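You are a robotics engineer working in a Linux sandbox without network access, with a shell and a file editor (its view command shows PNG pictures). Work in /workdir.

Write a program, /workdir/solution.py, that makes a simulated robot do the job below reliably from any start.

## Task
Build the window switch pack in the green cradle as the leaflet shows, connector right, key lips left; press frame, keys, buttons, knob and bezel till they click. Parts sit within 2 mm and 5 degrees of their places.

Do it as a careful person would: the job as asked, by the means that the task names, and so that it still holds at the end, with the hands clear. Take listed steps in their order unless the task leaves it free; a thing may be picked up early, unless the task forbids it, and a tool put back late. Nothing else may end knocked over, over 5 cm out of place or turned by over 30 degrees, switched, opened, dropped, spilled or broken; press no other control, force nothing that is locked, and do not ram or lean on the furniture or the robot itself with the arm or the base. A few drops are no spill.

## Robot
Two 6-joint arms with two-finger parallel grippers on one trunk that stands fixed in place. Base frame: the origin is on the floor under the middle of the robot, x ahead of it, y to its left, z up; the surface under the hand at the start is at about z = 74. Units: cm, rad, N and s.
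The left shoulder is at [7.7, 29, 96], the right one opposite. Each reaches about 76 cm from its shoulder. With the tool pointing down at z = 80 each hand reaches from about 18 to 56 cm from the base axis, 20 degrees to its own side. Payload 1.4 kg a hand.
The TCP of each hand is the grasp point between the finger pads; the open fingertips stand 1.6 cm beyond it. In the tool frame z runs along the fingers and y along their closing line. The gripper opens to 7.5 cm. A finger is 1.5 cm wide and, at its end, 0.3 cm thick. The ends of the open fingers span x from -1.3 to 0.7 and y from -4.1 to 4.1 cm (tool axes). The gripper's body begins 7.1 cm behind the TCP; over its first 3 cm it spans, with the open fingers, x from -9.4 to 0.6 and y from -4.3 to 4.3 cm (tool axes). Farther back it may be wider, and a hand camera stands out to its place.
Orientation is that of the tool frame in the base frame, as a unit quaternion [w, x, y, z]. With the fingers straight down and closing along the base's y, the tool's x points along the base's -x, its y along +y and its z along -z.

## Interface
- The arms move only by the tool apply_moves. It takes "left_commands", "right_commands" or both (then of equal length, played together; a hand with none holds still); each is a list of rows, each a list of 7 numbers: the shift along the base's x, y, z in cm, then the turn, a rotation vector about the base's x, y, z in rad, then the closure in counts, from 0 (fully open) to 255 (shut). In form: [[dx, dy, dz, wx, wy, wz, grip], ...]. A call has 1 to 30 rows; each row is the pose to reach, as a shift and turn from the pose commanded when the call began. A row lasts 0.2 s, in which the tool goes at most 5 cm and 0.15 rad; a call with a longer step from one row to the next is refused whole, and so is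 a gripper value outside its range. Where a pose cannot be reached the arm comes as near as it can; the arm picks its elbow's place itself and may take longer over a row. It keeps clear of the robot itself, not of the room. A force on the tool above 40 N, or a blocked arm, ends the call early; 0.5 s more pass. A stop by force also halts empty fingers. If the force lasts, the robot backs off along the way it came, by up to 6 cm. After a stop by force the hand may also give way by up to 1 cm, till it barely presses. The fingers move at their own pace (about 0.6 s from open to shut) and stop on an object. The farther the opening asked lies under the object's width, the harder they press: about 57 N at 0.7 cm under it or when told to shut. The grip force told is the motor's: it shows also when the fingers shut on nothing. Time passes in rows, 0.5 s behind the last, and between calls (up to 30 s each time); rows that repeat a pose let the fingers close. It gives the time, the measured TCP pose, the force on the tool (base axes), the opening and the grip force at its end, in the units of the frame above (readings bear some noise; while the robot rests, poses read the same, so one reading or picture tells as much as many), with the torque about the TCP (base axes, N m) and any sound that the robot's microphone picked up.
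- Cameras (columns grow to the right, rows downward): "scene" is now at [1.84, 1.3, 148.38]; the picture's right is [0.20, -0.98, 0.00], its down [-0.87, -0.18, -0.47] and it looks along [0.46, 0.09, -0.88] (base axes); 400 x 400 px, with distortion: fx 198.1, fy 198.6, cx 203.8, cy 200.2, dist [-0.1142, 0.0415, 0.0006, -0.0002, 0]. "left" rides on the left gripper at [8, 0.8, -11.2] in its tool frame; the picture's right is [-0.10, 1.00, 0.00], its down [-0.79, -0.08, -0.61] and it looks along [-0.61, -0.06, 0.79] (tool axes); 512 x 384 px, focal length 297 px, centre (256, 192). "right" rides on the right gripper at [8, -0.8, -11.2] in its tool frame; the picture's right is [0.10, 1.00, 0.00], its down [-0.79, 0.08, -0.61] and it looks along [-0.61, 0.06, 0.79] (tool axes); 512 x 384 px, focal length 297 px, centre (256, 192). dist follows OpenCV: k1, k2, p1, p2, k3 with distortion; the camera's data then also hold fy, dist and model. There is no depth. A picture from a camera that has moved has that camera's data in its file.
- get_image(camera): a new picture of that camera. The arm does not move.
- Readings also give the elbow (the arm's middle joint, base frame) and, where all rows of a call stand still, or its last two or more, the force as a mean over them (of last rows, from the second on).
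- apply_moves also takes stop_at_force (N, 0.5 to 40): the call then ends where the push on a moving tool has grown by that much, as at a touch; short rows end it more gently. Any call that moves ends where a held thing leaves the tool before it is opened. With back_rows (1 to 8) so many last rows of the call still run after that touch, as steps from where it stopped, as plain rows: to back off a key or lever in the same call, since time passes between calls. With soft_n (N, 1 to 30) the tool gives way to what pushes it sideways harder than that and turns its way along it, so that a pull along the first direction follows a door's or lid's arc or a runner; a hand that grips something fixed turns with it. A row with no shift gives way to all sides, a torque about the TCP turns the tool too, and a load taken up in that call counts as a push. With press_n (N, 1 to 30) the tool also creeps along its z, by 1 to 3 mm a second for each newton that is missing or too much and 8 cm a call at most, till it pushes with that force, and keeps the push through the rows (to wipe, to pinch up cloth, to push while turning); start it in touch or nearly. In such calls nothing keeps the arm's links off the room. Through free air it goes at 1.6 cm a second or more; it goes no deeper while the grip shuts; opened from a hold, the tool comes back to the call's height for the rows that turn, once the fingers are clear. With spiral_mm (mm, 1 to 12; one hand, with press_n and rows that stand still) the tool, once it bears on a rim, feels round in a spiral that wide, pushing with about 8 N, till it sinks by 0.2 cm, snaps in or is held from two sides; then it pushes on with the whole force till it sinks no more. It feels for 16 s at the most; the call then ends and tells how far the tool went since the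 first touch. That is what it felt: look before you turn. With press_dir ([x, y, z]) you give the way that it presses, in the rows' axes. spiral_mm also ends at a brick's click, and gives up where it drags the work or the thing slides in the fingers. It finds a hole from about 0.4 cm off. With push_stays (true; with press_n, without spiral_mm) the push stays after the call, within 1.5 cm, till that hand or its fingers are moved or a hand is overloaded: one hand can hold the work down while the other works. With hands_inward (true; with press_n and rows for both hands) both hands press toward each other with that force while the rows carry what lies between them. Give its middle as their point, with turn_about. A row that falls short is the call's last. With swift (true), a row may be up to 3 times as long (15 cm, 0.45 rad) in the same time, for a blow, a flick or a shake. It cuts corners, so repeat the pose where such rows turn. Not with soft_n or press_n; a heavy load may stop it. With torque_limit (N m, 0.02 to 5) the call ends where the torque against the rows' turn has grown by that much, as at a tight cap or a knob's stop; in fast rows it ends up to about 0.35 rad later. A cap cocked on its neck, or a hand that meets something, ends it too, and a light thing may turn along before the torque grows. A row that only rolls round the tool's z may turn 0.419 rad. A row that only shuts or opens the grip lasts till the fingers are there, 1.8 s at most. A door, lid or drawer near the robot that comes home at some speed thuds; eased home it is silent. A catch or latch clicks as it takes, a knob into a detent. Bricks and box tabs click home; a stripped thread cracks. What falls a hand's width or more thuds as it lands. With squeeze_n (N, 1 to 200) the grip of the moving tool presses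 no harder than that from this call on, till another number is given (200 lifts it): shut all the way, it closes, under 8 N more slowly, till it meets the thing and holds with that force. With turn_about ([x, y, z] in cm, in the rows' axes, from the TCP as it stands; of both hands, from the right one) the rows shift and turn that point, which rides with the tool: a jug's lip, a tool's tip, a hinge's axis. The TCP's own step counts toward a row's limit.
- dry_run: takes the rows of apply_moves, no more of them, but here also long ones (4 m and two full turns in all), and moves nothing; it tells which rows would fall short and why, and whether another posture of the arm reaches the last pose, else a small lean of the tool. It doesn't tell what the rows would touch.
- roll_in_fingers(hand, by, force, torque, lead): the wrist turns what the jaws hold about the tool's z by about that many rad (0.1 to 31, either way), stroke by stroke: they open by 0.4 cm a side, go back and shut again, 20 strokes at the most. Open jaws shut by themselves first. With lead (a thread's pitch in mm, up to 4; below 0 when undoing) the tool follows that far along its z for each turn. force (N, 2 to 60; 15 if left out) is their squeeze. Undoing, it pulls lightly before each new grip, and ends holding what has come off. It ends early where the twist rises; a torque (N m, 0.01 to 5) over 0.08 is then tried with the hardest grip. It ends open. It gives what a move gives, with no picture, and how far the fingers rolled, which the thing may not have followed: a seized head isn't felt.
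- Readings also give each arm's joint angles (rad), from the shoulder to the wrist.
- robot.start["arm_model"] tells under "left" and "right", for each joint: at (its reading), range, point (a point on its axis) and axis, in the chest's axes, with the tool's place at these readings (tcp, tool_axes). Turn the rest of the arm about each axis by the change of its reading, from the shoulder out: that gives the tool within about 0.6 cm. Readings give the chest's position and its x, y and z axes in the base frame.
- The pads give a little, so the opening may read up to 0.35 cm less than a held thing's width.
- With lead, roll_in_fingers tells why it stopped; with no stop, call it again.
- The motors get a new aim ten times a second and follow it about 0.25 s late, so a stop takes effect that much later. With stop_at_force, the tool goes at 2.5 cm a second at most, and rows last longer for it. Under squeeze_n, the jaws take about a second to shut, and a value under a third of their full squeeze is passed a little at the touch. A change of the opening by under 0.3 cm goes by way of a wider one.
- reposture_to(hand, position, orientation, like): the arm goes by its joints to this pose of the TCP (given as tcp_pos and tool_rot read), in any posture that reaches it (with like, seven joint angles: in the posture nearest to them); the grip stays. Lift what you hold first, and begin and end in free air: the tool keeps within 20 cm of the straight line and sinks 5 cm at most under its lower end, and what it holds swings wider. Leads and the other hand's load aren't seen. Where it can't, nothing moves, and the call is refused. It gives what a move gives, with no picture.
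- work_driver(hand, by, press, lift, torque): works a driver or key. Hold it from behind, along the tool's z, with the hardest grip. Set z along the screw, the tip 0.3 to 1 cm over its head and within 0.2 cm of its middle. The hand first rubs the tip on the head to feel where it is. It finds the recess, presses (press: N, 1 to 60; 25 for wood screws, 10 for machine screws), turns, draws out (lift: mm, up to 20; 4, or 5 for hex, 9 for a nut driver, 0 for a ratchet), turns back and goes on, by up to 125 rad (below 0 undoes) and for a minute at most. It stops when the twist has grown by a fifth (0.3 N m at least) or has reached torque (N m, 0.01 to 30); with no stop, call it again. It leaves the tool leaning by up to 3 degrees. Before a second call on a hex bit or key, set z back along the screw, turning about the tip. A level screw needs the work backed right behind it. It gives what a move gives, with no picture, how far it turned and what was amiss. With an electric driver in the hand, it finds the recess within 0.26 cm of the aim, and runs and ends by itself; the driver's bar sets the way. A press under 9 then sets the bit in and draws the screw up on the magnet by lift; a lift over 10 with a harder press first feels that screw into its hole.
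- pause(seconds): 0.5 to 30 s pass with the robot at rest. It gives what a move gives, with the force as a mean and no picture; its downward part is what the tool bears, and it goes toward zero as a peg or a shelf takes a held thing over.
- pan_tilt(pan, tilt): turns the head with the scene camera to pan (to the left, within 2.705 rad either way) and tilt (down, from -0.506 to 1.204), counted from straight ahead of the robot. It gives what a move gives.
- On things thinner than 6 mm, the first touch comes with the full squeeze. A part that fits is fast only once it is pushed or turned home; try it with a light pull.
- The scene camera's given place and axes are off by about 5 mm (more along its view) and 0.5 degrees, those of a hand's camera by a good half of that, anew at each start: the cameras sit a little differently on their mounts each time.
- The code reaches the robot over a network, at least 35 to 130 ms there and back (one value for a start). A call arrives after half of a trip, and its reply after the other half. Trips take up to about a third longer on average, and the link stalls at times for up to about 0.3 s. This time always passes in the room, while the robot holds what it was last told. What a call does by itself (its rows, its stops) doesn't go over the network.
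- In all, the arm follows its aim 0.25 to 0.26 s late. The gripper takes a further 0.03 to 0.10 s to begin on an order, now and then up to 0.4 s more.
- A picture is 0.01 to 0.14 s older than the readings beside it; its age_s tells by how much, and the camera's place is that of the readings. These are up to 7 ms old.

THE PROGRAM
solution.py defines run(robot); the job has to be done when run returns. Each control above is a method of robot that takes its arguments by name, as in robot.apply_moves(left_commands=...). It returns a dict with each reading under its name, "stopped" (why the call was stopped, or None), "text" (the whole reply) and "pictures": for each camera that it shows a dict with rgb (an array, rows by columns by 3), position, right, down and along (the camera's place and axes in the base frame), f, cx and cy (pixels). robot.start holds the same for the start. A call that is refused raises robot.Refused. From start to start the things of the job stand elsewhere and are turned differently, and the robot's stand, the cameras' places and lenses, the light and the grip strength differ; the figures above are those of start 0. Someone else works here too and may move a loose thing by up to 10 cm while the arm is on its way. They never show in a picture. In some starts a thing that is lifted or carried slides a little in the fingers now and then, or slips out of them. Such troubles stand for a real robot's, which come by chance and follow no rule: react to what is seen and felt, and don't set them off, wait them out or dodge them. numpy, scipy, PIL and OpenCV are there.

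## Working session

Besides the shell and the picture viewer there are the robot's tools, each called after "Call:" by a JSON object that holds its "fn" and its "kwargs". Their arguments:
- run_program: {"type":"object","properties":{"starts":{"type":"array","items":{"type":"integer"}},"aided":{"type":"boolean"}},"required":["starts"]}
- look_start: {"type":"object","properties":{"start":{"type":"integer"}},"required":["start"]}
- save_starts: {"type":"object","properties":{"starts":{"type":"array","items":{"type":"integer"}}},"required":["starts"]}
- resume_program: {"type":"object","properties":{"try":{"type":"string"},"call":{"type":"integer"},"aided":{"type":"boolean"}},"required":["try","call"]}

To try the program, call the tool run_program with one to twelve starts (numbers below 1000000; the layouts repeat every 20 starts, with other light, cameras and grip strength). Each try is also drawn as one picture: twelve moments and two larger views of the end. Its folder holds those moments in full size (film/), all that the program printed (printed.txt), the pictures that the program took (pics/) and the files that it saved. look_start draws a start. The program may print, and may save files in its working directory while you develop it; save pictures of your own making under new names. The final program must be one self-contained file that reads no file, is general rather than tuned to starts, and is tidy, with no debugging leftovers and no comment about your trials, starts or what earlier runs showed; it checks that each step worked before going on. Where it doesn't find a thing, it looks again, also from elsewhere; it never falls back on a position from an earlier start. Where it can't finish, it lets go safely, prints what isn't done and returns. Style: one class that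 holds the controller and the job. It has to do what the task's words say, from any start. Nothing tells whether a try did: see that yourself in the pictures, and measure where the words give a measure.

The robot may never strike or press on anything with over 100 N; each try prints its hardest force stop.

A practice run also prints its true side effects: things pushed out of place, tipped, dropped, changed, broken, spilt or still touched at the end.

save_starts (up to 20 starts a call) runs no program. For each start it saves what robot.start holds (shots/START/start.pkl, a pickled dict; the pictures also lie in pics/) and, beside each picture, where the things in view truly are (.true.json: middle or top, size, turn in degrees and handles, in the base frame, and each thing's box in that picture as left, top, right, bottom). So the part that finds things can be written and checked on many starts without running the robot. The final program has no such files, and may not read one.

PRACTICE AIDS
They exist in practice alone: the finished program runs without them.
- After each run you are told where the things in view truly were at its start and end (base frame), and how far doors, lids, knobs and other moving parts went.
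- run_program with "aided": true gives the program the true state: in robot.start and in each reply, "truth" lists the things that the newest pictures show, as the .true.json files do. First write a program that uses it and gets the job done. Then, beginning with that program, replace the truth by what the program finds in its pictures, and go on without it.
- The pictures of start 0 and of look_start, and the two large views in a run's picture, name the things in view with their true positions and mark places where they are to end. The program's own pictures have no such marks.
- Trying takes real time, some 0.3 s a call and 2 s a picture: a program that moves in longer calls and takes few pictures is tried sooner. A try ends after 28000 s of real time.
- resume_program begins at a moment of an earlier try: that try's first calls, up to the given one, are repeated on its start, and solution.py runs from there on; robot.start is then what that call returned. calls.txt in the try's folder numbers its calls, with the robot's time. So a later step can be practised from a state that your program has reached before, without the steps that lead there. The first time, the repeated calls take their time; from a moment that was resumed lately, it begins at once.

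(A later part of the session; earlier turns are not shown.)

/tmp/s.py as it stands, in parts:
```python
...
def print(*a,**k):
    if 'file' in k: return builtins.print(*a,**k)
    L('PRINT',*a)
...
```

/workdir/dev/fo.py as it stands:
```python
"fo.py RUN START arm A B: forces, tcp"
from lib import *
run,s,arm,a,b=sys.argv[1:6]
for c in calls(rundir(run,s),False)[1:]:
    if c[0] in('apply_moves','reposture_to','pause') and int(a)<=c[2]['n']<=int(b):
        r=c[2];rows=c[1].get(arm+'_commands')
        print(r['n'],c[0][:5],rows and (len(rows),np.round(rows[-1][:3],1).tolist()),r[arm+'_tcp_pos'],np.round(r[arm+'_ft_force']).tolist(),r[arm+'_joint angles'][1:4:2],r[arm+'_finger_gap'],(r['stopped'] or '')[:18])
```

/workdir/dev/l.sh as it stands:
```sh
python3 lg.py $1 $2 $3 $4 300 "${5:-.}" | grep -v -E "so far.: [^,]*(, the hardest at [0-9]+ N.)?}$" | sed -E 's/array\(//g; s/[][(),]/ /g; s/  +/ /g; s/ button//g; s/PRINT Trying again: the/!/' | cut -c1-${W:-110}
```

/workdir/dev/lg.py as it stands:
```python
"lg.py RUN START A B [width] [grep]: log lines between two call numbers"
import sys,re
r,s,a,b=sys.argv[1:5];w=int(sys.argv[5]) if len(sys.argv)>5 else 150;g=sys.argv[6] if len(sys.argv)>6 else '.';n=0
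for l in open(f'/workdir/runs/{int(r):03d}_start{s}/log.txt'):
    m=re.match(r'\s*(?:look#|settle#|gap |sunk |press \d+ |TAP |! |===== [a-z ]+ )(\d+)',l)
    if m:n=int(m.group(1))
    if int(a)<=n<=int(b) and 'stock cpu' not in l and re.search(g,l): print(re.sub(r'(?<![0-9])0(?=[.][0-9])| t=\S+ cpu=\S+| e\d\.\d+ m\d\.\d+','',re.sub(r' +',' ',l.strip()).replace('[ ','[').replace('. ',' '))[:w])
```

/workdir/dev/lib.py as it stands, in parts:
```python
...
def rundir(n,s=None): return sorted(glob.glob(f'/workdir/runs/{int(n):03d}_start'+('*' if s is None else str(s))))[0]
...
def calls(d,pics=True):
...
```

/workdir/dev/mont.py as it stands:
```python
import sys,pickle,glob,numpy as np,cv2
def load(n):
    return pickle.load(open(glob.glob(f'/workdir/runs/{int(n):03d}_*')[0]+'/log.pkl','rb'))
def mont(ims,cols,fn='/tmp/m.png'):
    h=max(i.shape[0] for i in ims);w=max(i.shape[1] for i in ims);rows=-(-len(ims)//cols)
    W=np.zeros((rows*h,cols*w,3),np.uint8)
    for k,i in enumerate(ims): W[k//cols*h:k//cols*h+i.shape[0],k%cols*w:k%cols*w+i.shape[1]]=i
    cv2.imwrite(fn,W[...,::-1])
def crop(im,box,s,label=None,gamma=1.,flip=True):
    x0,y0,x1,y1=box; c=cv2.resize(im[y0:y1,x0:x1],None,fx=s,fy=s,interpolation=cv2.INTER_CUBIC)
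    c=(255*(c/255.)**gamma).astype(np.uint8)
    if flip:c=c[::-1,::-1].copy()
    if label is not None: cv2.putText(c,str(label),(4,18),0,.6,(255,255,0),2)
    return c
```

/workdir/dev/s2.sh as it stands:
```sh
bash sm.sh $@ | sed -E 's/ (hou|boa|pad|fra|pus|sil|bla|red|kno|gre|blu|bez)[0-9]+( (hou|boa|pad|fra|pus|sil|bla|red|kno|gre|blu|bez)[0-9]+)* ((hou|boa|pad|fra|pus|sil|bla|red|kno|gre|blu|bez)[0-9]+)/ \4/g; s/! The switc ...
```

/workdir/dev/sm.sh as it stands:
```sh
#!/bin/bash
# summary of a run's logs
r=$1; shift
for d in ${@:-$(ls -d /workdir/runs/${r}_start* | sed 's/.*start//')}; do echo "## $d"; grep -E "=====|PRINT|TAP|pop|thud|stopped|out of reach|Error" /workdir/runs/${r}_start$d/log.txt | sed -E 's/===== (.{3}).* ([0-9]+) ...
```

Call:
{"fn": "run_program", "kwargs": {"starts": [97,94,98,99,100,102,107,110,111,113,115,117], "aided": true}}

```text
start 97: the program ran to its end; ended at 1284 s after 628 calls; force stops 0; side effects: none; picture: runs/036_start97/film.png
truly, at the start (base frame, cm): dark grey housing middle [42.5, 31.2, 74.9], turned -50.0 degrees; green circuit board middle [35.2, 22.2, 75.4], turned -50.0 degrees; silicone key pad middle [30.4, 14.3, 75.3], turned -44.0 degrees; orange pusher middle [36.3, -5.5, 75.0], turned -118.0 degrees; orange pusher middle [53.3, 22.0, 75.0], turned -81.0 degrees; orange pusher middle [56.0, -9.0, 75.0], turned -168.0 degrees; orange pusher middle [31.4, 2.5, 75.0], turned 32.0 degrees; white guide frame middle [23.8, 10.0, 75.7], turned -43.0 degrees; silver window key middle [65.6, 0.7, 74.9], turned 69.0 degrees; silver window key middle [66.1, -9.1, 74.9], turned 118.0 degrees; black window key middle [47.9, -10.1, 74.9], turned 179.0 degrees; black window key middle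 [59.6, -13.1, 74.9], turned -102.0 degrees; red push button middle [39.0, -1.6, 74.7], turned -121.0 degrees; blue push button middle [39.6, -7.5, 74.7], turned 130.0 degrees; green push button middle [48.1, 21.0, 74.7], turned 69.0 degrees; black mirror knob middle [45.9, -15.6, 75.0], turned -7.0 degrees
truly, at the end (base frame, cm): dark grey housing middle [50.4, 7.6, 75.7], turned -45.0 degrees; white guide frame middle [49.9, 8.1, 76.7], turned -45.0 degrees; silver window key middle [47.4, 8.9, 77.5], turned -45.0 degrees; silver window key middle [49.1, 10.6, 77.5], turned -45.0 degrees; black window key middle [52.1, 7.6, 77.5], turned -45.0 degrees; black window key middle [50.4, 5.9, 77.5], turned -45.0 degrees; red push button middle [44.9, 11.4, 77.5], turned 135.0 degrees; blue push button middle [54.8, 4.9, 77.5], turned 45.0 degrees; green push button middle [53.1, 3.2, 77.5], turned 46.0 degrees; black mirror knob middle [46.6, 13.1, 77.7], turned -41.0 degrees; grey trim bezel middle [49.9, 8.1, 76.8], turned -45.0 degrees; grey tray middle [13.7, 38.4, 75.1], turned -45.0 degrees; door middle [19.2, -82.9, 99.9], turned to 0.0 degrees (shut 0.0, open 100.0)
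truly, parts that move: door turns from 0 (shut) to 100 (open) degrees: 0 at the start, 0 to 0 on the way, 0 at the end
17 10 0

start 94: the program ran to its end; ended at 1110 s after 554 calls; force stops 0; side effects: none; picture: runs/036_start94/film.png
truly, at the start (base frame, cm): dark grey housing middle [43.4, 28.3, 74.9], turned -38.0 degrees; green circuit board middle [32.7, 26.4, 75.4], turned -46.0 degrees; silicone key pad middle [27.0, 20.5, 75.5], turned -48.0 degrees; orange pusher middle [38.7, -2.8, 75.0], turned 38.0 degrees; orange pusher middle [35.2, -10.3, 75.0], turned 128.0 degrees; orange pusher middle [45.4, 1.2, 75.0], turned -5.0 degrees; white guide frame middle [21.2, 14.9, 75.7], turned -55.0 degrees; silver window key middle [58.2, 4.2, 74.9], turned -40.0 degrees; silver window key middle [60.6, -19.0, 74.9], turned -158.0 degrees; black window key middle [42.7, -7.5, 74.9], turned -32.0 degrees; black window key middle [63.1, -9.5, 74.9], turned 121.0 degrees; red push button middle [39.0, -13.8, 74.7], turned -28.0 degrees; blue push button middle [53.5, 1.4, 74.7], turned 28.0 degrees; green push button middle [47.7, -6.3, 74.7], turned 86.0 degrees; black mirror knob middle [31.9, 5.3, 75.0], turned 121.0 degrees; grey trim bezel middle [61.7, 11.5, 74.7], turned -45.0 degrees
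truly, at the end (base frame, cm): dark grey housing middle [46.8, 11.2, 75.7], turned -45.0 degrees; white guide frame middle [46.3, 11.7, 76.7], turned -45.0 degrees; silver window key middle [45.6, 14.1, 77.5], turned -45.0 degrees; silver window key middle [43.9, 12.4, 77.5], turned -45.0 degrees; black window key middle [48.6, 11.2, 77.5], turned -45.0 degrees; black window key middle [46.9, 9.5, 77.5], turned -45.0 degrees; red push button middle [41.4, 14.9, 77.5], turned -134.0 degrees; blue push button middle [51.3, 8.5, 77.5], turned -45.0 degrees; green push button middle [49.6, 6.8, 77.5], turned 45.0 degrees; black mirror knob middle [43.0, 16.6, 77.7], turned 46.0 degrees; grey trim bezel middle [46.3, 11.7, 76.8], turned 135.0 degrees; grey tray middle [10.1, 41.9, 75.1], turned -45.0 degrees; door middle [15.7, -79.3, 99.9], turned to 0.0 degrees (shut 0.0, open 100.0); leaflet middle [61.9, 36.6, 87.3], turned -34.0 degrees
truly, parts that move: door turns from 0 (shut) to 100 (open) degrees: 0 at the start, 0 to 0 on the way, 0 at the end
17 10 0

start 98: the program ran to its end; ended at 1116 s after 558 calls; force stops 0; side effects: none; picture: runs/036_start98/film.png
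truly, at the start (base frame, cm): dark grey housing middle [41.8, 32.4, 74.9], turned -53.0 degrees; green circuit board middle [32.2, 25.7, 75.4], turned -40.0 degrees; silicone key pad middle [27.5, 18.2, 75.3], turned -44.0 degrees; orange pusher middle [61.0, -8.5, 75.0], turned 20.0 degrees; orange pusher middle [41.3, -7.8, 75.0], turned -62.0 degrees; orange pusher middle [51.4, 25.3, 75.0], turned -126.0 degrees; orange pusher middle [26.1, -1.9, 75.0], turned 136.0 degrees; white guide frame middle [25.0, 10.9, 75.6], turned -45.0 degrees; silver window key middle [54.4, 2.2, 74.9], turned -24.0 degrees; silver window key middle [67.7, 4.0, 74.9], turned -46.0 degrees; black window key middle [51.8, -2.1, 74.9], turned -69.0 degrees; black window key middle [56.4, -7.8, 74.9], turned -29.0 degrees; red push button middle [61.3, -12.5, 74.7], turned -1.0 degrees; blue push button middle [47.5, 2.0, 74.7], turned 173.0 degrees; green push button middle [33.6, -7.9, 74.7], turned -57.0 degrees; black mirror knob middle [48.4, -7.8, 75.0], turned 163.0 degrees
truly, at the end (base frame, cm): white guide frame middle [46.3, 11.6, 76.7], turned -45.0 degrees; silver window key middle [45.5, 14.1, 77.5], turned -46.0 degrees; silver window key middle [43.8, 12.4, 77.5], turned -45.0 degrees; black window key middle [46.8, 9.4, 77.5], turned -45.0 degrees; black window key middle [48.5, 11.1, 77.5], turned -45.0 degrees; red push button middle [41.3, 14.9, 77.5], turned -45.0 degrees; blue push button middle [51.2, 8.4, 77.5], turned 135.0 degrees; green push button middle [49.5, 6.7, 77.5], turned -135.0 degrees; black mirror knob middle [43.0, 16.6, 77.7], turned 104.0 degrees; grey trim bezel middle [46.3, 11.6, 76.8], turned 135.0 degrees; grey tray middle [10.1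, 41.9, 75.1], turned -45.0 degrees; door middle [15.7, -79.3, 99.9], turned to 0.0 degrees (shut 0.0, open 100.0)
truly, parts that move: door turns from 0 (shut) to 100 (open) degrees: 0 at the start, 0 to 0 on the way, 0 at the end
17 10 0

start 99: the program ran to its end; ended at 2339 s after 1171 calls; force stops 0; side effects: none; picture: runs/036_start99/film.png
truly, at the start (base frame, cm): dark grey housing middle [44.7, 30.5, 74.9], turned -45.0 degrees; green circuit board middle [34.5, 30.3, 74.1], turned -46.0 degrees; silicone key pad middle [24.6, 20.9, 75.5], turned -43.0 degrees; orange pusher middle [53.0, 18.5, 75.0], turned 51.0 degrees; orange pusher middle [47.6, -3.3, 75.0], turned 118.0 degrees; orange pusher middle [43.4, 21.5, 75.0], turned 108.0 degrees; orange pusher middle [53.7, -2.5, 75.0], turned -153.0 degrees; white guide frame middle [26.3, 6.2, 75.3], turned -47.0 degrees; silver window key middle [58.6, 3.7, 74.9], turned -38.0 degrees; silver window key middle [56.4, 7.3, 74.9], turned -45.0 degrees; black window key middle [52.4, 1.4, 74.9], turned -171.0 degrees; black window key middle [56.8, -5.8, 74.9], turned -94.0 degrees; red push button middle [63.2, 0.1, 74.7], turned 34.0 degrees; blue push button middle [32.7, -2.1, 74.7], turned 108.0 degrees; green push button middle [46.4, -8.4, 74.7], turned -18.0 degrees; black mirror knob middle [34.2, 14.0, 75.0], turned 40.0 degrees
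truly, at the end (base frame, cm): white guide frame middle [46.3, 11.7, 76.7], turned -44.0 degrees; silver window key middle [43.9, 12.4, 77.5], turned -41.0 degrees; silver window key middle [45.5, 14.1, 77.5], turned -45.0 degrees; black window key middle [48.5, 11.2, 77.5], turned -45.0 degrees; black window key middle [46.9, 9.5, 77.5], turned -44.0 degrees; red push button middle [41.3, 14.9, 77.5], turned -45.0 degrees; blue push button middle [51.3, 8.5, 77.5], turned 46.0 degrees; green push button middle [49.6, 6.8, 77.5], turned -135.0 degrees; black mirror knob middle [43.0, 16.6, 77.7], turned -17.0 degrees; grey trim bezel middle [46.3, 11.7, 76.8], turned -45.0 degrees; grey tray middle [10.1, 41.9, 75.1], turned -45.0 degrees; door middle [15.7, -79.3, 99.9], turned to 0.0 degrees (shut 0.0, open 100.0)
truly, parts that move: door turns from 0 (shut) to 100 (open) degrees: 0 at the start, 0 to 0 on the way, 0 at the end
17 10 0

start 100: the program ran to its end; ended at 1172 s after 614 calls; force stops 0; side effects: none; picture: runs/036_start100/film.png
truly, at the start (base frame, cm): dark grey housing middle [48.8, 21.3, 74.9], turned -50.0 degrees; green circuit board middle [36.4, 23.7, 75.4], turned -47.0 degrees; silicone key pad middle [30.8, 15.3, 75.5], turned -49.0 degrees; orange pusher middle [54.9, -10.3, 75.0], turned 49.0 degrees; orange pusher middle [61.3, -17.2, 75.0], turned -13.0 degrees; orange pusher middle [50.1, -7.4, 75.0], turned 111.0 degrees; orange pusher middle [37.4, -8.1, 75.0], turned -38.0 degrees; white guide frame middle [24.7, 11.5, 75.7], turned -48.0 degrees; silver window key middle [59.9, 8.5, 74.9], turned -61.0 degrees; silver window key middle [64.5, -4.9, 74.9], turned -56.0 degrees; black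 window key middle [59.0, -0.6, 74.9], turned -62.0 degrees; black window key middle [58.5, -6.1, 74.9], turned -75.0 degrees; red push button middle [39.2, -1.1, 74.7], turned 80.0 degrees; blue push button middle [32.5, 0.3, 74.7], turned -71.0 degrees; green push button middle [30.1, 2.6, 74.7], turned -155.0 degrees; black mirror knob middle [47.8, -13.2, 75.0], turned 45.0 degrees
truly, at the end (base frame, cm): dark grey housing middle [50.3, 7.6, 75.7], turned -45.0 degrees; white guide frame middle [49.9, 8.1, 76.7], turned -45.0 degrees; silver window key middle [49.1, 10.5, 77.5], turned -45.0 degrees; silver window key middle [47.4, 8.8, 77.5], turned -45.0 degrees; black window key middle [52.1, 7.6, 77.5], turned -45.0 degrees; black window key middle [50.4, 5.8, 77.5], turned -45.0 degrees; red push button middle [44.9, 11.3, 77.5], turned -45.0 degrees; blue push button middle [54.8, 4.9, 77.5], turned -134.0 degrees; green push button middle [53.1, 3.1, 77.5], turned 135.0 degrees; black mirror knob middle [46.6, 13.0, 77.7], turned 0.0 degrees; grey trim bezel middle [49.9, 8.1, 76.8], turned 135.0 degrees; grey tray middle [13.7, 38.4, 75.1], turned -45.0 degrees; door middle [19.2, -82.9, 99.9], turned to 0.0 degrees (shut 0.0, open 100.0)
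truly, parts that move: door turns from 0 (shut) to 100 (open) degrees: 0 at the start, 0 to 0 on the way, 0 at the end
17 10 0

start 102: the program ran to its end; ended at 1075 s after 577 calls; force stops 0; side effects: none; picture: runs/036_start102/film.png
truly, at the start (base frame, cm): dark grey housing middle [47.3, 36.5, 74.9], turned -57.0 degrees; green circuit board middle [38.3, 32.9, 75.4], turned -46.0 degrees; silicone key pad middle [31.5, 27.4, 75.5], turned -44.0 degrees; orange pusher middle [62.0, 24.9, 75.0], turned -109.0 degrees; orange pusher middle [50.0, -9.8, 75.0], turned -106.0 degrees; orange pusher middle [37.7, 18.3, 75.0], turned -86.0 degrees; orange pusher middle [47.8, 2.6, 75.0], turned -30.0 degrees; white guide frame middle [23.8, 19.1, 75.3], turned -35.0 degrees; silver window key middle [53.8, 1.5, 74.9], turned 57.0 degrees; silver window key middle [67.1, 8.3, 74.9], turned -42.0 degrees; black window key middle [58.4, 3.3, 74.9], turned -49.0 degrees; black window key middle [64.3, -1.3, 74.9], turned -29.0 degrees; red push button middle [58.9, 21.7, 74.7], turned -109.0 degrees; blue push button middle [35.3, 16.3, 74.7], turned 158.0 degrees; green push button middle [43.6, 19.9, 74.7], turned 177.0 degrees; black mirror knob middle [38.1, 6.9, 75.0], turned 44.0 degrees
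truly, at the end (base frame, cm): dark grey housing middle [53.9, 18.2, 75.7], turned -45.0 degrees; white guide frame middle [53.4, 18.7, 76.7], turned -45.0 degrees; silver window key middle [52.7, 21.2, 77.5], turned -45.0 degrees; silver window key middle [51.0, 19.5, 77.5], turned -46.0 degrees; black window key middle [55.7, 18.2, 77.5], turned -45.0 degrees; black window key middle [54.0, 16.5, 77.5], turned -45.0 degrees; red push button middle [48.5, 22.0, 77.5], turned 135.0 degrees; blue push button middle [58.4, 15.5, 77.5], turned 45.0 degrees; green push button middle [56.7, 13.8, 77.5], turned 135.0 degrees; black mirror knob middle [50.2, 23.7, 77.7], turned 11.0 degrees; grey trim bezel middle [53.4, 18.7, 76.8], turned 135.0 degrees; grey tray middle [17.2, 49.0, 75.1], turned -45.0 degrees; door middle [22.8, -72.3, 99.9], turned to 0.0 degrees (shut 0.0, open 100.0)
truly, parts that move: door turns from 0 (shut) to 100 (open) degrees: 0 at the start, 0 to 0 on the way, 0 at the end
17 10 0

start 107: the program ran to its end; ended at 1470 s after 770 calls; force stops 0; side effects: none; picture: runs/036_start107/film.png
truly, at the start (base frame, cm): dark grey housing middle [64.5, 9.3, 74.9], turned 86.0 degrees; green circuit board middle [56.0, 11.3, 75.4], turned -90.0 degrees; silicone key pad middle [49.2, 10.9, 75.5], turned -96.0 degrees; orange pusher middle [43.5, -24.6, 75.0], turned 47.0 degrees; orange pusher middle [45.0, 1.0, 75.0], turned 149.0 degrees; orange pusher middle [55.1, 20.6, 75.0], turned -96.0 degrees; white guide frame middle [37.7, 10.5, 75.7], turned -93.0 degrees; silver window key middle [59.9, -24.8, 74.9], turned -108.0 degrees; silver window key middle [57.7, -30.7, 74.9], turned -131.0 degrees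; black window key middle [49.2, -24.0, 74.9], turned -97.0 degrees; red push button middle [67.6, -6.5, 74.7], turned -76.0 degrees; blue push button middle [36.4, 0.7, 74.7], turned -82.0 degrees; black mirror knob middle [36.8, -22.5, 75.0], turned -77.0 degrees; grey trim bezel middle [65.8, -19.6, 74.7], turned 90.0 degrees; grey tray middle [51.8, 37.5, 75.1], turned -90.0 degrees
truly, at the end (base frame, cm): dark grey housing middle [56.0, -10.2, 75.7], turned -90.0 degrees; white guide frame middle [56.0, -9.5, 76.7], turned -90.0 degrees; silver window key middle [54.8, -7.2, 77.5], turned -89.0 degrees; silver window key middle [57.2, -7.2, 77.5], turned -90.0 degrees; black window key middle [57.2, -11.4, 77.5], turned -89.0 degrees; black window key middle [54.8, -11.4, 77.5], turned -90.0 degrees; red push button middle [54.8, -3.7, 77.5], turned 180.0 degrees; blue push button middle [57.2, -15.3, 77.5], turned 90.0 degrees; green push button middle [54.8, -15.3, 77.5], turned 180.0 degrees; black mirror knob middle [57.2, -3.7, 77.7], turned -170.0 degrees; grey trim bezel middle [56.0, -9.5, 76.8], turned -90.0 degrees; grey tray middle [51.8, 37.5, 75.1], turned -90.0 degrees
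17 10 0

start 110: the program ran to its end; ended at 1075 s after 551 calls; force stops 0; side effects: none; picture: runs/036_start110/film.png
truly, at the start (base frame, cm): dark grey housing middle [56.0, -13.1, 74.9], turned -89.0 degrees; green circuit board middle [46.9, -14.5, 75.4], turned -98.0 degrees; silicone key pad middle [37.3, -12.5, 75.5], turned -89.0 degrees; orange pusher middle [29.3, -63.0, 75.0], turned 19.0 degrees; orange pusher middle [31.2, -34.7, 75.0], turned 123.0 degrees; orange pusher middle [25.0, -54.1, 75.0], turned 151.0 degrees; white guide frame middle [30.5, -13.3, 75.7], turned -88.0 degrees; silver window key middle [45.1, -45.7, 74.9], turned -95.0 degrees; silver window key middle [48.2, -53.7, 74.9], turned -91.0 degrees; black window key middle [44.2, -53.6, 74.9], turned -77.0 degrees; black window key middle [28.1, -45.2, 74.9], turned -109.0 degrees; red push button middle [30.1, -27.1, 74.7], turned -120.0 degrees; green push button middle [40.1, -33.5, 74.7], turned -158.0 degrees; black mirror knob middle [40.7, -45.7, 75.0], turned -11.0 degrees; grey trim bezel middle [56.8, -45.5, 74.7], turned -90.0 degrees; grey tray middle [41.8, 12.5, 75.1], turned -90.0 degrees
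truly, at the end (base frame, cm): dark grey housing middle [46.0, -35.2, 75.7], turned -90.0 degrees; white guide frame middle [46.0, -34.5, 76.7], turned -90.0 degrees; silver window key middle [47.2, -32.3, 77.5], turned -90.0 degrees; silver window key middle [44.8, -32.3, 77.5], turned -90.0 degrees; black window key middle [44.8, -36.5, 77.5], turned -90.0 degrees; black window key middle [47.2, -36.5, 77.5], turned -90.0 degrees; red push button middle [44.8, -28.7, 77.5], turned 90.0 degrees; blue push button middle [47.2, -40.3, 77.5], turned 0.0 degrees; green push button middle [44.8, -40.3, 77.5], turned 91.0 degrees; black mirror knob middle [47.2, -28.7, 77.7], turned -122.0 degrees; grey trim bezel middle [46.0, -34.5, 76.8], turned 90.0 degrees; orange grease pot middle [34.8, 63.3, 75.7], turned -90.0 degrees; red dusting brush middle [26.8, 66.2, 74.9], turned -180.0 degrees
17 10 0

start 111: the program ran to its end; ended at 1245 s after 623 calls; force stops 0; side effects: none; picture: runs/036_start111/film.png
truly, at the start (base frame, cm): dark grey housing middle [44.0, 29.3, 74.9], turned -42.0 degrees; green circuit board middle [34.8, 22.4, 75.4], turned -43.0 degrees; silicone key pad middle [30.2, 17.5, 75.5], turned -49.0 degrees; orange pusher middle [56.0, -7.3, 75.0], turned 100.0 degrees; orange pusher middle [40.2, 9.7, 75.0], turned 68.0 degrees; orange pusher middle [42.3, -14.9, 75.0], turned 105.0 degrees; orange pusher middle [45.3, 20.6, 75.0], turned -93.0 degrees; white guide frame middle [23.1, 9.2, 75.7], turned -22.0 degrees; silver window key middle [60.8, 0.0, 74.9], turned -76.0 degrees; black window key middle [51.0, -5.6, 74.9], turned 51.0 degrees; black window key middle [47.3, -14.0, 74.9], turned -62.0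 degrees; red push button middle [52.6, 15.6, 74.7], turned -26.0 degrees; green push button middle [45.0, -8.0, 74.7], turned 20.0 degrees; black mirror knob middle [48.9, 18.2, 75.0], turned 176.0 degrees; grey trim bezel middle [64.9, 9.0, 74.7], turned -47.0 degrees; grey tray middle [13.7, 38.4, 75.1], turned -45.0 degrees
truly, at the end (base frame, cm): dark grey housing middle [50.4, 7.6, 75.7], turned -45.0 degrees; white guide frame middle [49.9, 8.1, 76.7], turned -45.0 degrees; silver window key middle [49.2, 10.6, 77.5], turned -46.0 degrees; silver window key middle [47.5, 8.9, 77.5], turned -45.0 degrees; black window key middle [50.4, 5.9, 77.5], turned -45.0 degrees; black window key middle [52.1, 7.6, 77.5], turned -45.0 degrees; red push button middle [44.9, 11.4, 77.5], turned -135.0 degrees; blue push button middle [54.9, 4.9, 77.5], turned 135.0 degrees; green push button middle [53.2, 3.2, 77.5], turned -44.0 degrees; black mirror knob middle [46.6, 13.1, 77.7], turned 152.0 degrees; grey trim bezel middle [49.9, 8.1, 76.8], turned 135.0 degrees; grey tray middle [13.7, 38.4, 75.1], turned -45.0 degrees; door middle [19.2, -82.9, 99.9], turned to 0.0 degrees (shut 0.0, open 100.0)
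truly, parts that move: door turns from 0 (shut) to 100 (open) degrees: 0 at the start, 0 to 0 on the way, 0 at the end
17 10 0

start 113: the program ran to its end; ended at 1248 s after 674 calls; force stops 0; side effects: none; picture: runs/036_start113/film.png
truly, at the start (base frame, cm): dark grey housing middle [44.4, 26.0, 74.9], turned -47.0 degrees; green circuit board middle [36.7, 23.4, 75.4], turned -49.0 degrees; silicone key pad middle [31.9, 18.0, 75.5], turned -47.0 degrees; orange pusher middle [37.4, 0.6, 75.0], turned -66.0 degrees; orange pusher middle [49.7, 28.2, 75.0], turned 74.0 degrees; white guide frame middle [23.5, 11.2, 75.7], turned -45.0 degrees; silver window key middle [62.6, 1.1, 74.9], turned -59.0 degrees; silver window key middle [55.6, -12.6, 74.9], turned -45.0 degrees; black window key middle [67.3, -1.3, 74.9], turned -20.0 degrees; black window key middle [56.2, -6.2, 74.9], turned -45.0 degrees; red push button middle [41.3, 13.2, 74.7], turned 73.0 degrees; blue push button middle [64.6, 6.5, 74.7], turned -149.0 degrees; green push button middle [22.2, 4.8, 74.7], turned 10.0 degrees; black mirror knob middle [40.1, -3.8, 75.0], turned -24.0 degrees; grey trim bezel middle [71.2, -13.7, 74.7], turned 11.0 degrees; grey tray middle [13.7, 38.4, 75.1], turned -45.0 degrees
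truly, at the end (base frame, cm): white guide frame middle [49.8, 8.1, 76.7], turned -45.0 degrees; silver window key middle [47.4, 8.9, 77.5], turned -46.0 degrees; silver window key middle [49.1, 10.6, 77.5], turned -45.0 degrees; black window key middle [50.4, 5.9, 77.5], turned -45.0 degrees; black window key middle [52.1, 7.6, 77.5], turned -46.0 degrees; red push button middle [44.9, 11.4, 77.5], turned -46.0 degrees; blue push button middle [54.8, 4.8, 77.5], turned 134.0 degrees; green push button middle [53.1, 3.1, 77.5], turned -45.0 degrees; black mirror knob middle [46.6, 13.1, 77.7], turned -61.0 degrees; grey trim bezel middle [49.8, 8.1, 76.8], turned -46.0 degrees; grey tray middle [13.7, 38.4, 75.1], turned -45.0 degrees; door middle [19.2, -82.9, 99.9], turned to 0.0 degrees (shut 0.0, open 100.0)
truly, parts that move: door turns from 0 (shut) to 100 (open) degrees: 0 at the start, 0 to 0 on the way, 0 at the end
17 10 0

start 115: the program ran to its end; ended at 1271 s after 639 calls; force stops 0; side effects: none; picture: runs/036_start115/film.png
truly, at the start (base frame, cm): dark grey housing middle [43.4, 38.8, 74.9], turned 118.0 degrees; green circuit board middle [38.7, 25.1, 75.4], turned -41.0 degrees; silicone key pad middle [31.6, 22.7, 75.2], turned -43.0 degrees; orange pusher middle [36.3, 2.6, 75.0], turned 149.0 degrees; orange pusher middle [56.3, 22.1, 75.0], turned -43.0 degrees; orange pusher middle [47.2, 9.6, 75.0], turned 75.0 degrees; white guide frame middle [26.8, 16.1, 75.7], turned -42.0 degrees; silver window key middle [64.4, -1.8, 74.9], turned -22.0 degrees; silver window key middle [64.4, -9.0, 74.9], turned 74.0 degrees; black window key middle [56.9, -0.4, 74.9], turned 119.0 degrees; black window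 key middle [58.8, -7.5, 74.9], turned -37.0 degrees; red push button middle [43.8, -0.8, 74.7], turned -130.0 degrees; blue push button middle [60.4, 25.0, 74.7], turned -110.0 degrees; green push button middle [46.8, -12.9, 74.7], turned -67.0 degrees; black mirror knob middle [47.2, -5.4, 75.0], turned 167.0 degrees; grey trim bezel middle [71.0, 3.3, 74.7], turned -44.0 degrees
truly, at the end (base frame, cm): white guide frame middle [53.4, 11.6, 76.7], turned -45.0 degrees; silver window key middle [52.6, 14.1, 77.5], turned -45.0 degrees; silver window key middle [50.9, 12.3, 77.5], turned -44.0 degrees; black window key middle [53.9, 9.4, 77.5], turned -46.0 degrees; black window key middle [55.6, 11.1, 77.5], turned -45.0 degrees; red push button middle [48.4, 14.9, 77.5], turned 135.0 degrees; blue push button middle [58.3, 8.4, 77.5], turned 135.0 degrees; green push button middle [56.6, 6.7, 77.5], turned -135.0 degrees; black mirror knob middle [50.1, 16.6, 77.7], turned 108.0 degrees; grey trim bezel middle [53.4, 11.6, 76.8], turned 135.0 degrees; grey tray middle [17.2, 41.9, 75.1], turned -45.0 degrees; door middle [22.8, -79.3, 99.9], turned to 0.0 degrees (shut 0.0, open 100.0)
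truly, parts that move: door turns from 0 (shut) to 100 (open) degrees: 0 at the start, 0 to 0 on the way, 0 at the end
17 10 0

start 117: the program ran to its end; ended at 1536 s after 717 calls; force stops 0; side effects: none; picture: runs/036_start117/film.png
truly, at the start (base frame, cm): dark grey housing middle [42.5, 31.2, 74.9], turned -50.0 degrees; green circuit board middle [35.2, 22.2, 75.4], turned -50.0 degrees; silicone key pad middle [30.4, 14.3, 75.3], turned -44.0 degrees; orange pusher middle [36.3, -5.5, 75.0], turned -118.0 degrees; orange pusher middle [53.3, 22.0, 75.0], turned -81.0 degrees; orange pusher middle [56.0, -9.0, 75.0], turned -168.0 degrees; orange pusher middle [31.4, 2.5, 75.0], turned 32.0 degrees; white guide frame middle [23.8, 10.0, 75.7], turned -43.0 degrees; silver window key middle [65.6, 0.7, 74.9], turned 69.0 degrees; silver window key middle [66.1, -9.1, 74.9], turned 118.0 degrees; black window key middle [47.9, -10.1, 74.9], turned 179.0 degrees; black window key middle [59.6, -13.1, 74.9], turned -102.0 degrees; red push button middle [39.0, -1.6, 74.7], turned -121.0 degrees; blue push button middle [39.6, -7.5, 74.7], turned 130.0 degrees; black mirror knob middle [45.9, -15.6, 75.0], turned -7.0 degrees; grey trim bezel middle [59.3, 11.1, 74.7], turned 137.0 degrees
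truly, at the end (base frame, cm): dark grey housing middle [50.3, 7.6, 75.7], turned -45.0 degrees; white guide frame middle [49.8, 8.1, 76.7], turned -45.0 degrees; silver window key middle [49.1, 10.5, 77.5], turned -46.0 degrees; silver window key middle [47.4, 8.8, 77.5], turned -45.0 degrees; black window key middle [52.1, 7.6, 77.5], turned -45.0 degrees; black window key middle [50.4, 5.8, 77.5], turned -45.0 degrees; red push button middle [44.9, 11.3, 77.5], turned 135.0 degrees; blue push button middle [54.8, 4.8, 77.5], turned 46.0 degrees; green push button middle [53.1, 3.1, 77.5], turned -45.0 degrees; black mirror knob middle [46.6, 13.0, 77.7], turned -55.0 degrees; grey trim bezel middle [49.8, 8.1, 76.8], turned -45.0 degrees; grey tray middle [13.7, 38.4, 75.1], turned -45.0 degrees; door middle [19.2, -82.9, 99.9], turned to 0.0 degrees (shut 0.0, open 100.0)
truly, parts that move: door turns from 0 (shut) to 100 (open) degrees: 0 at the start, 0 to 0 on the way, 0 at the end
17 10 0
```

```bash
cd /workdir/dev; rm -rf bak/r36; cp -r src bak/r36; sh s2.sh 036; grep -n "=====" ../runs/036_start99/log.txt | awk '{printf "%s%s ",substr($2,1,3),$(NF-1)}'
```

```text
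## 100	hou24 bez554 TAP554 OK 
## 102	hou25 bez528 OK 
## 107	hou25 bez729 OK 
## 110	hou26 bez510 OK 
## 111	hou25 sil298 TAP298 ! silver key has slid in the fingers. blu513 TAP513 TAP527 bez573 OK 
## 113	hou25 bla410 TAP410 blu572  ! 585 apply_moves {'stops so far': 1, 'stopped': 'stopped in row 16 ( ! left arm stopped short: stopped in row 16 (left hand): the arm was b bez621 OK 
## 115	hou25 red425  ! 435 apply_moves {'heard': 'thud', 'stopped': 'stopped in row 13 (le ! left arm stopped short: stopped in row 13 (left hand): the held thin gre494 ! green button has slid in the fingers. bez569  ! 579 apply_moves {'stopped': 'stopped in row 30 (left hand): the hel ! left arm stopped short: stopped in row 30 (left hand): the held thin OK 
## 117	hou24 sil256  ! 266 apply_moves {'stopped': 'stopped in row 16 (right hand): the he ! right arm stopped short: stopped in row 16 (right hand): the held th TAP281 bez678 OK 
## 94	hou25 bez498 OK 
## 97	hou24 blu518 ! blue button has slid in the fingers. bez579 OK 
## 98	hou26 bez518 OK 
## 99	hou25 ! housing has slid in the fingers. boa78 5x ! fingers have not caught the board. pad211 3x ! no good grip on the pad.  ! 631 apply_moves {'stopped': 'stopped in row 12 (left hand): the hel ! left arm stopped short: stopped in row 12 (left hand): the held thin bez1123 OK 
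hou25 boa78 pad211 fra671 pus697 pus725 pus750 pus793 sil820 sil847 bla875 bla925 red970 kno1020 gre1044 blu1090 bez1123 
```

```bash
cd /workdir/dev; W=90 sh l.sh 036 99 78 211 'plan|PRINT|TAP|press|gap|settle|===|!' | head -40; echo; W=90 sh l.sh 036 99 211 671 'plan|PRINT|TAP|press|===|!' | head -24
```

```text
===== board 78 179.2
plan board@ -21.6 4.9 -0 -1/0 s.00x0 'left' 0 2.1 False 
settle#82 1.4 .3 1 1.0
settle#83 0 -.2 1 3 .3 -.2 1.3 1.1
! fingers have not caught the board.
plan board@ -21.6 4.9 0 -2/0 s.95x189 'left' 0 4.2 True 
settle#96 .6 .1 .8 .3
settle#97 -.7 -.1 -.5 .4
gap 101 4.27 4.4 .4 0 .9 0 -.3 0 
plan board@ -20.9 -3.8 1.2 2/0 s.69x213 'left' 0 4.2 False 
settle#113 .7 -.8 -.5 3 .3 -.3 -.1 .7
settle#117 -1 .5 3.2 3 -.6 .1 3.7 5.8
! fingers have not caught the board.
plan board@ -20.8 -3.9 1.2 2/0 s.97x150 'left' 5 4.9 False 
settle#130 .6 .5 .4 .5
settle#131 -.7 .8 3.8 3 -0 .6 4.5 3.4
! fingers have not caught the board.
plan board@ -20.8 -3.9 1.2 2/0 s.24x165 'left' 25 1.1 False 
settle#144 .6 .3 -.3 .6
settle#145 -1.3 .1 3.5 2 4.8 -1.8 5.5 .7
! fingers have not caught the board.
plan board@ -20.8 -3.9 1.2 2/0 s.25x182 'left' 25 2.2 False 
settle#157 1.8 -.1 1.2 .5
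settle#158 1.2 -1.3 3.9 3 3.1 -.9 5.1 1.1
! fingers have not caught the board.
plan board@ -20.8 -3.9 1.2 2/0 s.26x181 'left' -15 2.6 True 
plan board@ -19.6 -5.4 1.5 3/0 s.93x195 'left' 25 3.3 True 
settle#178 -.3 .7 -.8 .8
settle#179 -1 .9 -1.4 .8
gap 180 4.27 4.4 .3 0 -.2 0 -0 0 
plan board@ -20.7 -.4 1.1 0/0 s.99x99 'left' 15 1.2 False 
settle#192 -2.6 .7 -.7 1 -1.2 .5 -.7 .3
settle#194 -2.6 .7 -1.4 .8
gap 195 4.27 4.4 1.2 0 -.2 0 -.3 0 
settle#202 -1.3 .7 -2.7 .9
settle#204 -.8 .7 -2.6 1.1
press 1 207 -.5 -.4 3.9 
===== pad 211 477.0

===== pad 211 477.0
plan pad@ -19.9 -10.8 1 8/20 s.96x136 'left' 3 2.1 True 
plan pad@ -20.8 -3.9 1.2 1/1 s.98x96 'left' 26 2.6 True 
plan pad@ -20.7 -3.9 1.2 -0/1 s.75x93 'left' 26 2.2 True 
plan pad@ -20.6 -3.9 1.2 -0/1 s.82x93 'left' 16 2.1 True 
plan pad@ -20.6 -3.9 1.2 0/1 s.88x93 'left' 16 2.1 True 
plan pad@ -20.7 -4 1.2 -0/1 s.87x93 'left' 21 2.2 True 
plan pad@ -20.7 -3.9 1.2 0/1 s.84x92 'left' 26 2.2 True 
plan pad@ -20.7 -3.9 1.2 0/1 s.78x93 'left' 16 2.1 True 
PRINT Trying again: no good grip on the pad.
plan pad@ -20.9 -3.9 1.2 0/1 s.88x93 'left' 16 2.5 True 
plan pad@ -20.6 -3.9 1.2 -0/1 s.91x93 'left' 16 2.1 True 
plan pad@ -20.7 -4 1.3 0/1 s.87x93 'left' 26 2.2 True 
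plan pad@ -20.7 -3.9 1.3 -0/1 s.78x93 'left' 21 2.1 True 
plan pad@ -20.7 -4 1.3 -0/1 s.89x91 'left' 26 2.2 True 
plan pad@ -20.7 -4 1.3 0/1 s.79x93 'left' 16 2.1 True 
plan pad@ -20.8 -4 1.3 0/1 s.88x93 'left' 26 2.4 True 
plan pad@ -20.8 -4 1.3 0/1 s.80x93 'left' 26 2.3 True 
PRINT Trying again: no good grip on the pad.
plan pad@ -20.7 -4 1.3 0/1 s.75x93 'left' 21 2.1 True 
plan pad@ -20.8 -4 1.3 0/1 s.87x93 'left' 26 2.4 True 
plan pad@ -20.8 -4 1.3 0/1 s.75x93 'left' 26 2.2 True 
plan pad@ -20.7 -3.9 1.3 0/1 s.79x93 'left' 21 2.2 True 
plan pad@ -20.8 -3.9 1.3 0/1 s.88x91 'left' 16 2.5 True 
```

```bash
cd /workdir/dev; grep -E "look#(8[01]|1[0-7][0-9]) " ../runs/036_start99/log.txt | sed -E 's/t=.*\]//' | tr '\n' ' '; python3 show.py 036 99 81:xx 112:xx 129:xx 143:xx 173:xx; python3 fo.py 036 99 left 83 91;  python3 fo.py 036 99 left 117 125
```

```text
 look#81  *boa0.95  look#102   look#105   look#110  *boa0.69  look#112  *boa0.97  look#129  *boa0.24 pad0.10 res0.60  look#143  *boa0.25  look#156  *boa0.26  look#170  *boa0.15  look#173    look#175    look#177  *boa0.99 83 apply (4, [0.1, -0.0, -0.5]) [34.92, 30.15, 75.82] [0.0, 1.0, 4.0] [0.529, 2.135] 6.18 
84 apply (3, [0.5, 0.0, 0.6]) [34.93, 30.27, 75.84] [-1.0, 0.0, 2.0] [0.527, 2.135] 6.18 
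85 apply (3, [0.0, 0.2, 0.1]) [34.94, 30.31, 75.84] [-1.0, -1.0, 0.0] [0.527, 2.135] 6.21 
86 apply (3, [-0.0, -0.0, -0.0]) [34.95, 30.3, 75.85] [1.0, -1.0, -0.0] [0.527, 2.135] 6.21 
87 apply (6, [-0.8, 0.0, -0.9]) [34.89, 30.31, 75.8] [-0.0, 0.0, 5.0] [0.529, 2.135] 6.18 
88 apply (6, [-0.0, 0.0, -0.0]) [34.93, 30.31, 75.8] [-3.0, -0.0, 6.0] [0.531, 2.131] 6.18 
89 apply (6, [0.0, -0.0, -0.0]) [34.93, 30.31, 75.8] [-1.0, -1.0, 6.0] [0.532, 2.129] 6.18 
90 apply (5, [0.4, -0.1, 0.7]) [34.74, 30.21, 75.7] [0.0, -1.0, 1.0] [0.534, 2.131] 0.0 
91 apply (5, [-0.2, -0.1, -0.1]) [34.67, 30.0, 75.78] [0.0, -1.0, 1.0] [0.531, 2.131] 6.18 
117 apply (4, [-0.1, 0.1, -1.0]) [29.22, 23.49, 77.14] [-3.0, 1.0, 7.0] [0.384, 2.302] 6.18 
118 apply (3, [0.5, -0.2, 0.7]) [29.24, 23.4, 77.17] [-0.0, 0.0, 2.0] [0.382, 2.3] 6.18 
119 apply (3, [0.1, 0.1, 0.0]) [29.27, 23.52, 77.19] [-0.0, -0.0, 1.0] [0.382, 2.3] 6.18 
120 apply (3, [0.0, -0.0, 0.0]) [29.27, 23.51, 77.19] [0.0, -1.0, 2.0] [0.382, 2.302] 6.18 
121 apply (7, [-1.0, 0.4, -0.8]) [29.19, 23.5, 77.12] [-1.0, 1.0, 8.0] [0.391, 2.293] 6.18 
122 apply (6, [-0.0, -0.0, -0.0]) [29.19, 23.48, 77.11] [-1.0, 0.0, 8.0] [0.396, 2.286] 6.18 
123 apply (6, [0.0, -0.0, -0.0]) [29.22, 23.5, 77.08] [-1.0, 0.0, 9.0] [0.405, 2.276] 6.18 
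124 apply (5, [0.5, -0.2, 0.6]) [28.86, 23.48, 77.22] [0.0, -1.0, 1.0] [0.401, 2.276] 0.0 
125 apply (5, [-0.4, -0.0, 0.1]) [28.93, 23.48, 77.19] [0.0, -1.0, 0.0] [0.401, 2.276] 6.24 
```

View /tmp/m.png

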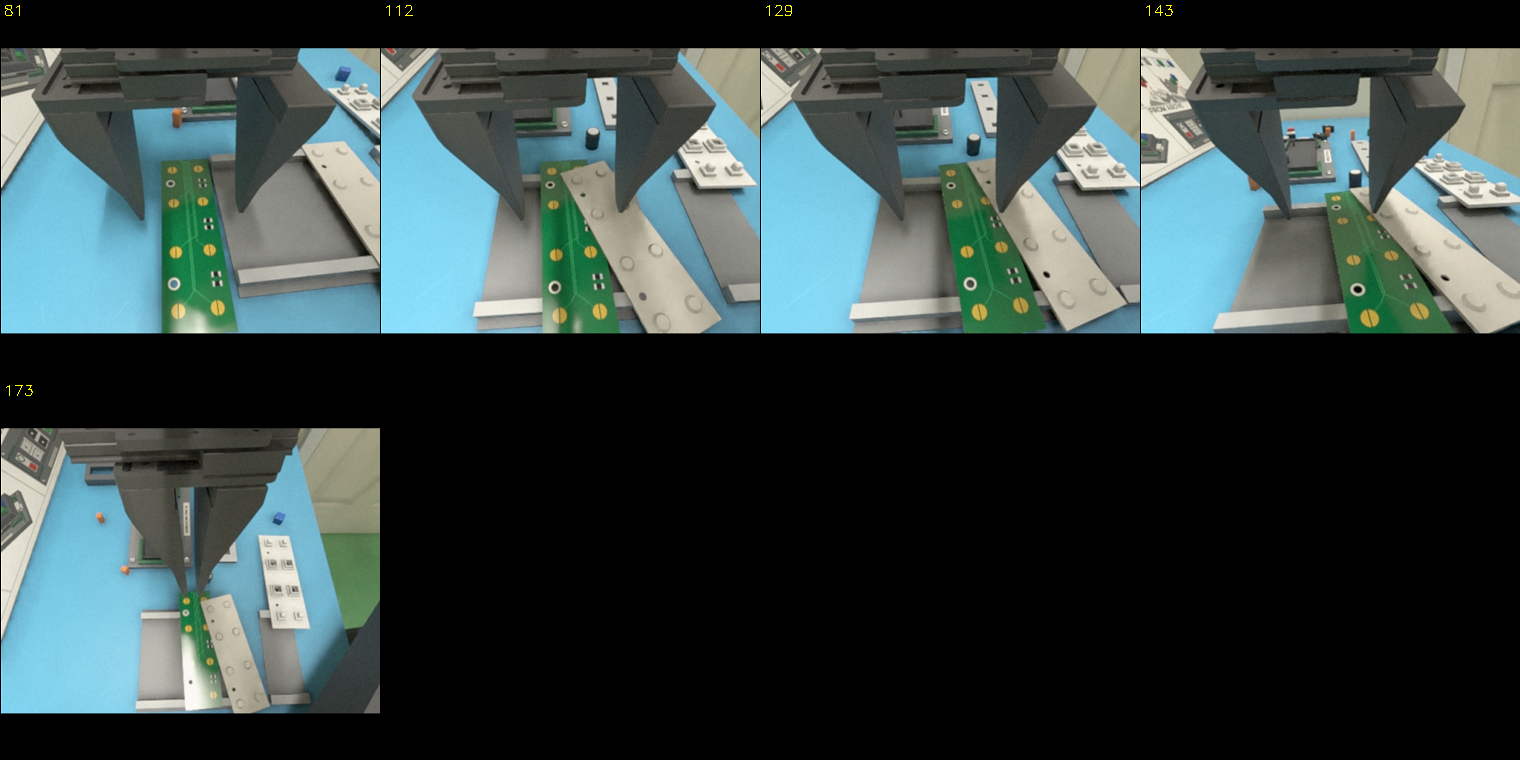

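```bash
cd /workdir/dev; W=80 sh l.sh 036 99 0 135 'new (pad|rai|boa|fra)|lost|look#(9|10|11)'; python3 show.py 036 99 102:xx 105:xx 110:xx; python3 - <<'E'
from lib import *
for c in calls(rundir(36,99),False):
    if c[0]=='get_image' and 80<c[2]['n']<130: print(c[2]['n'],[(x['centre'],x['yaw'],x['tilt']) for x in c[2]['truth'] if 'pad' in x['name']])
E
```

```text
look#9 l -0 -.1 0 -.1 0 -0 *cra.93
look#11 l .4 -.2 -.3 -.1 -.2 .1 *cra.95
+ new board@ -21.6 4.8 0 -1/0 s.92x149
+ new rails@ -20.9 -3.9 -0 -180/0 s.71x190
look#95 l .1 .1 0 .2 -.1 0 *boa.95 rai.58
look#102 l -.3 -.6 -0 -.1 -.1 0 *boa.89 rai.57 held -1.1 -.2 .5 .1 .2 -.1 
look#105 l .2 .1 .3 -.2 .1 -0 *boa.88 held -.9 -.2 .3 .1 .1 -.1 
look#110 l -.3 .3 1.1 -0 -.1 -.1 *boa.69
+ new pad@ -21.6 -7.7 1.4 20/2 s.94x193
look#112 l -.3 -.3 1 -0 .1 .1 *boa.97
- lost pad@ -21.5 -7.8 1.3 20/2 s.10x162
+ new pad@ -20.3 -9.7 1.3 15/4 s.93x188
81 [([24.6, 20.9, 75.5], -43.0, 0)]
95 [([24.6, 20.9, 75.5], -43.0, 0)]
102 [([24.6, 20.9, 75.5], -43.0, 0)]
105 [([24.6, 20.9, 75.5], -43.0, 0)]
110 [([25.5, 21.4, 75.6], -25.0, 3)]
112 [([25.5, 21.4, 75.6], -25.0, 3)]
129 [([25.1, 19.2, 75.5], -30.0, 5)]
```

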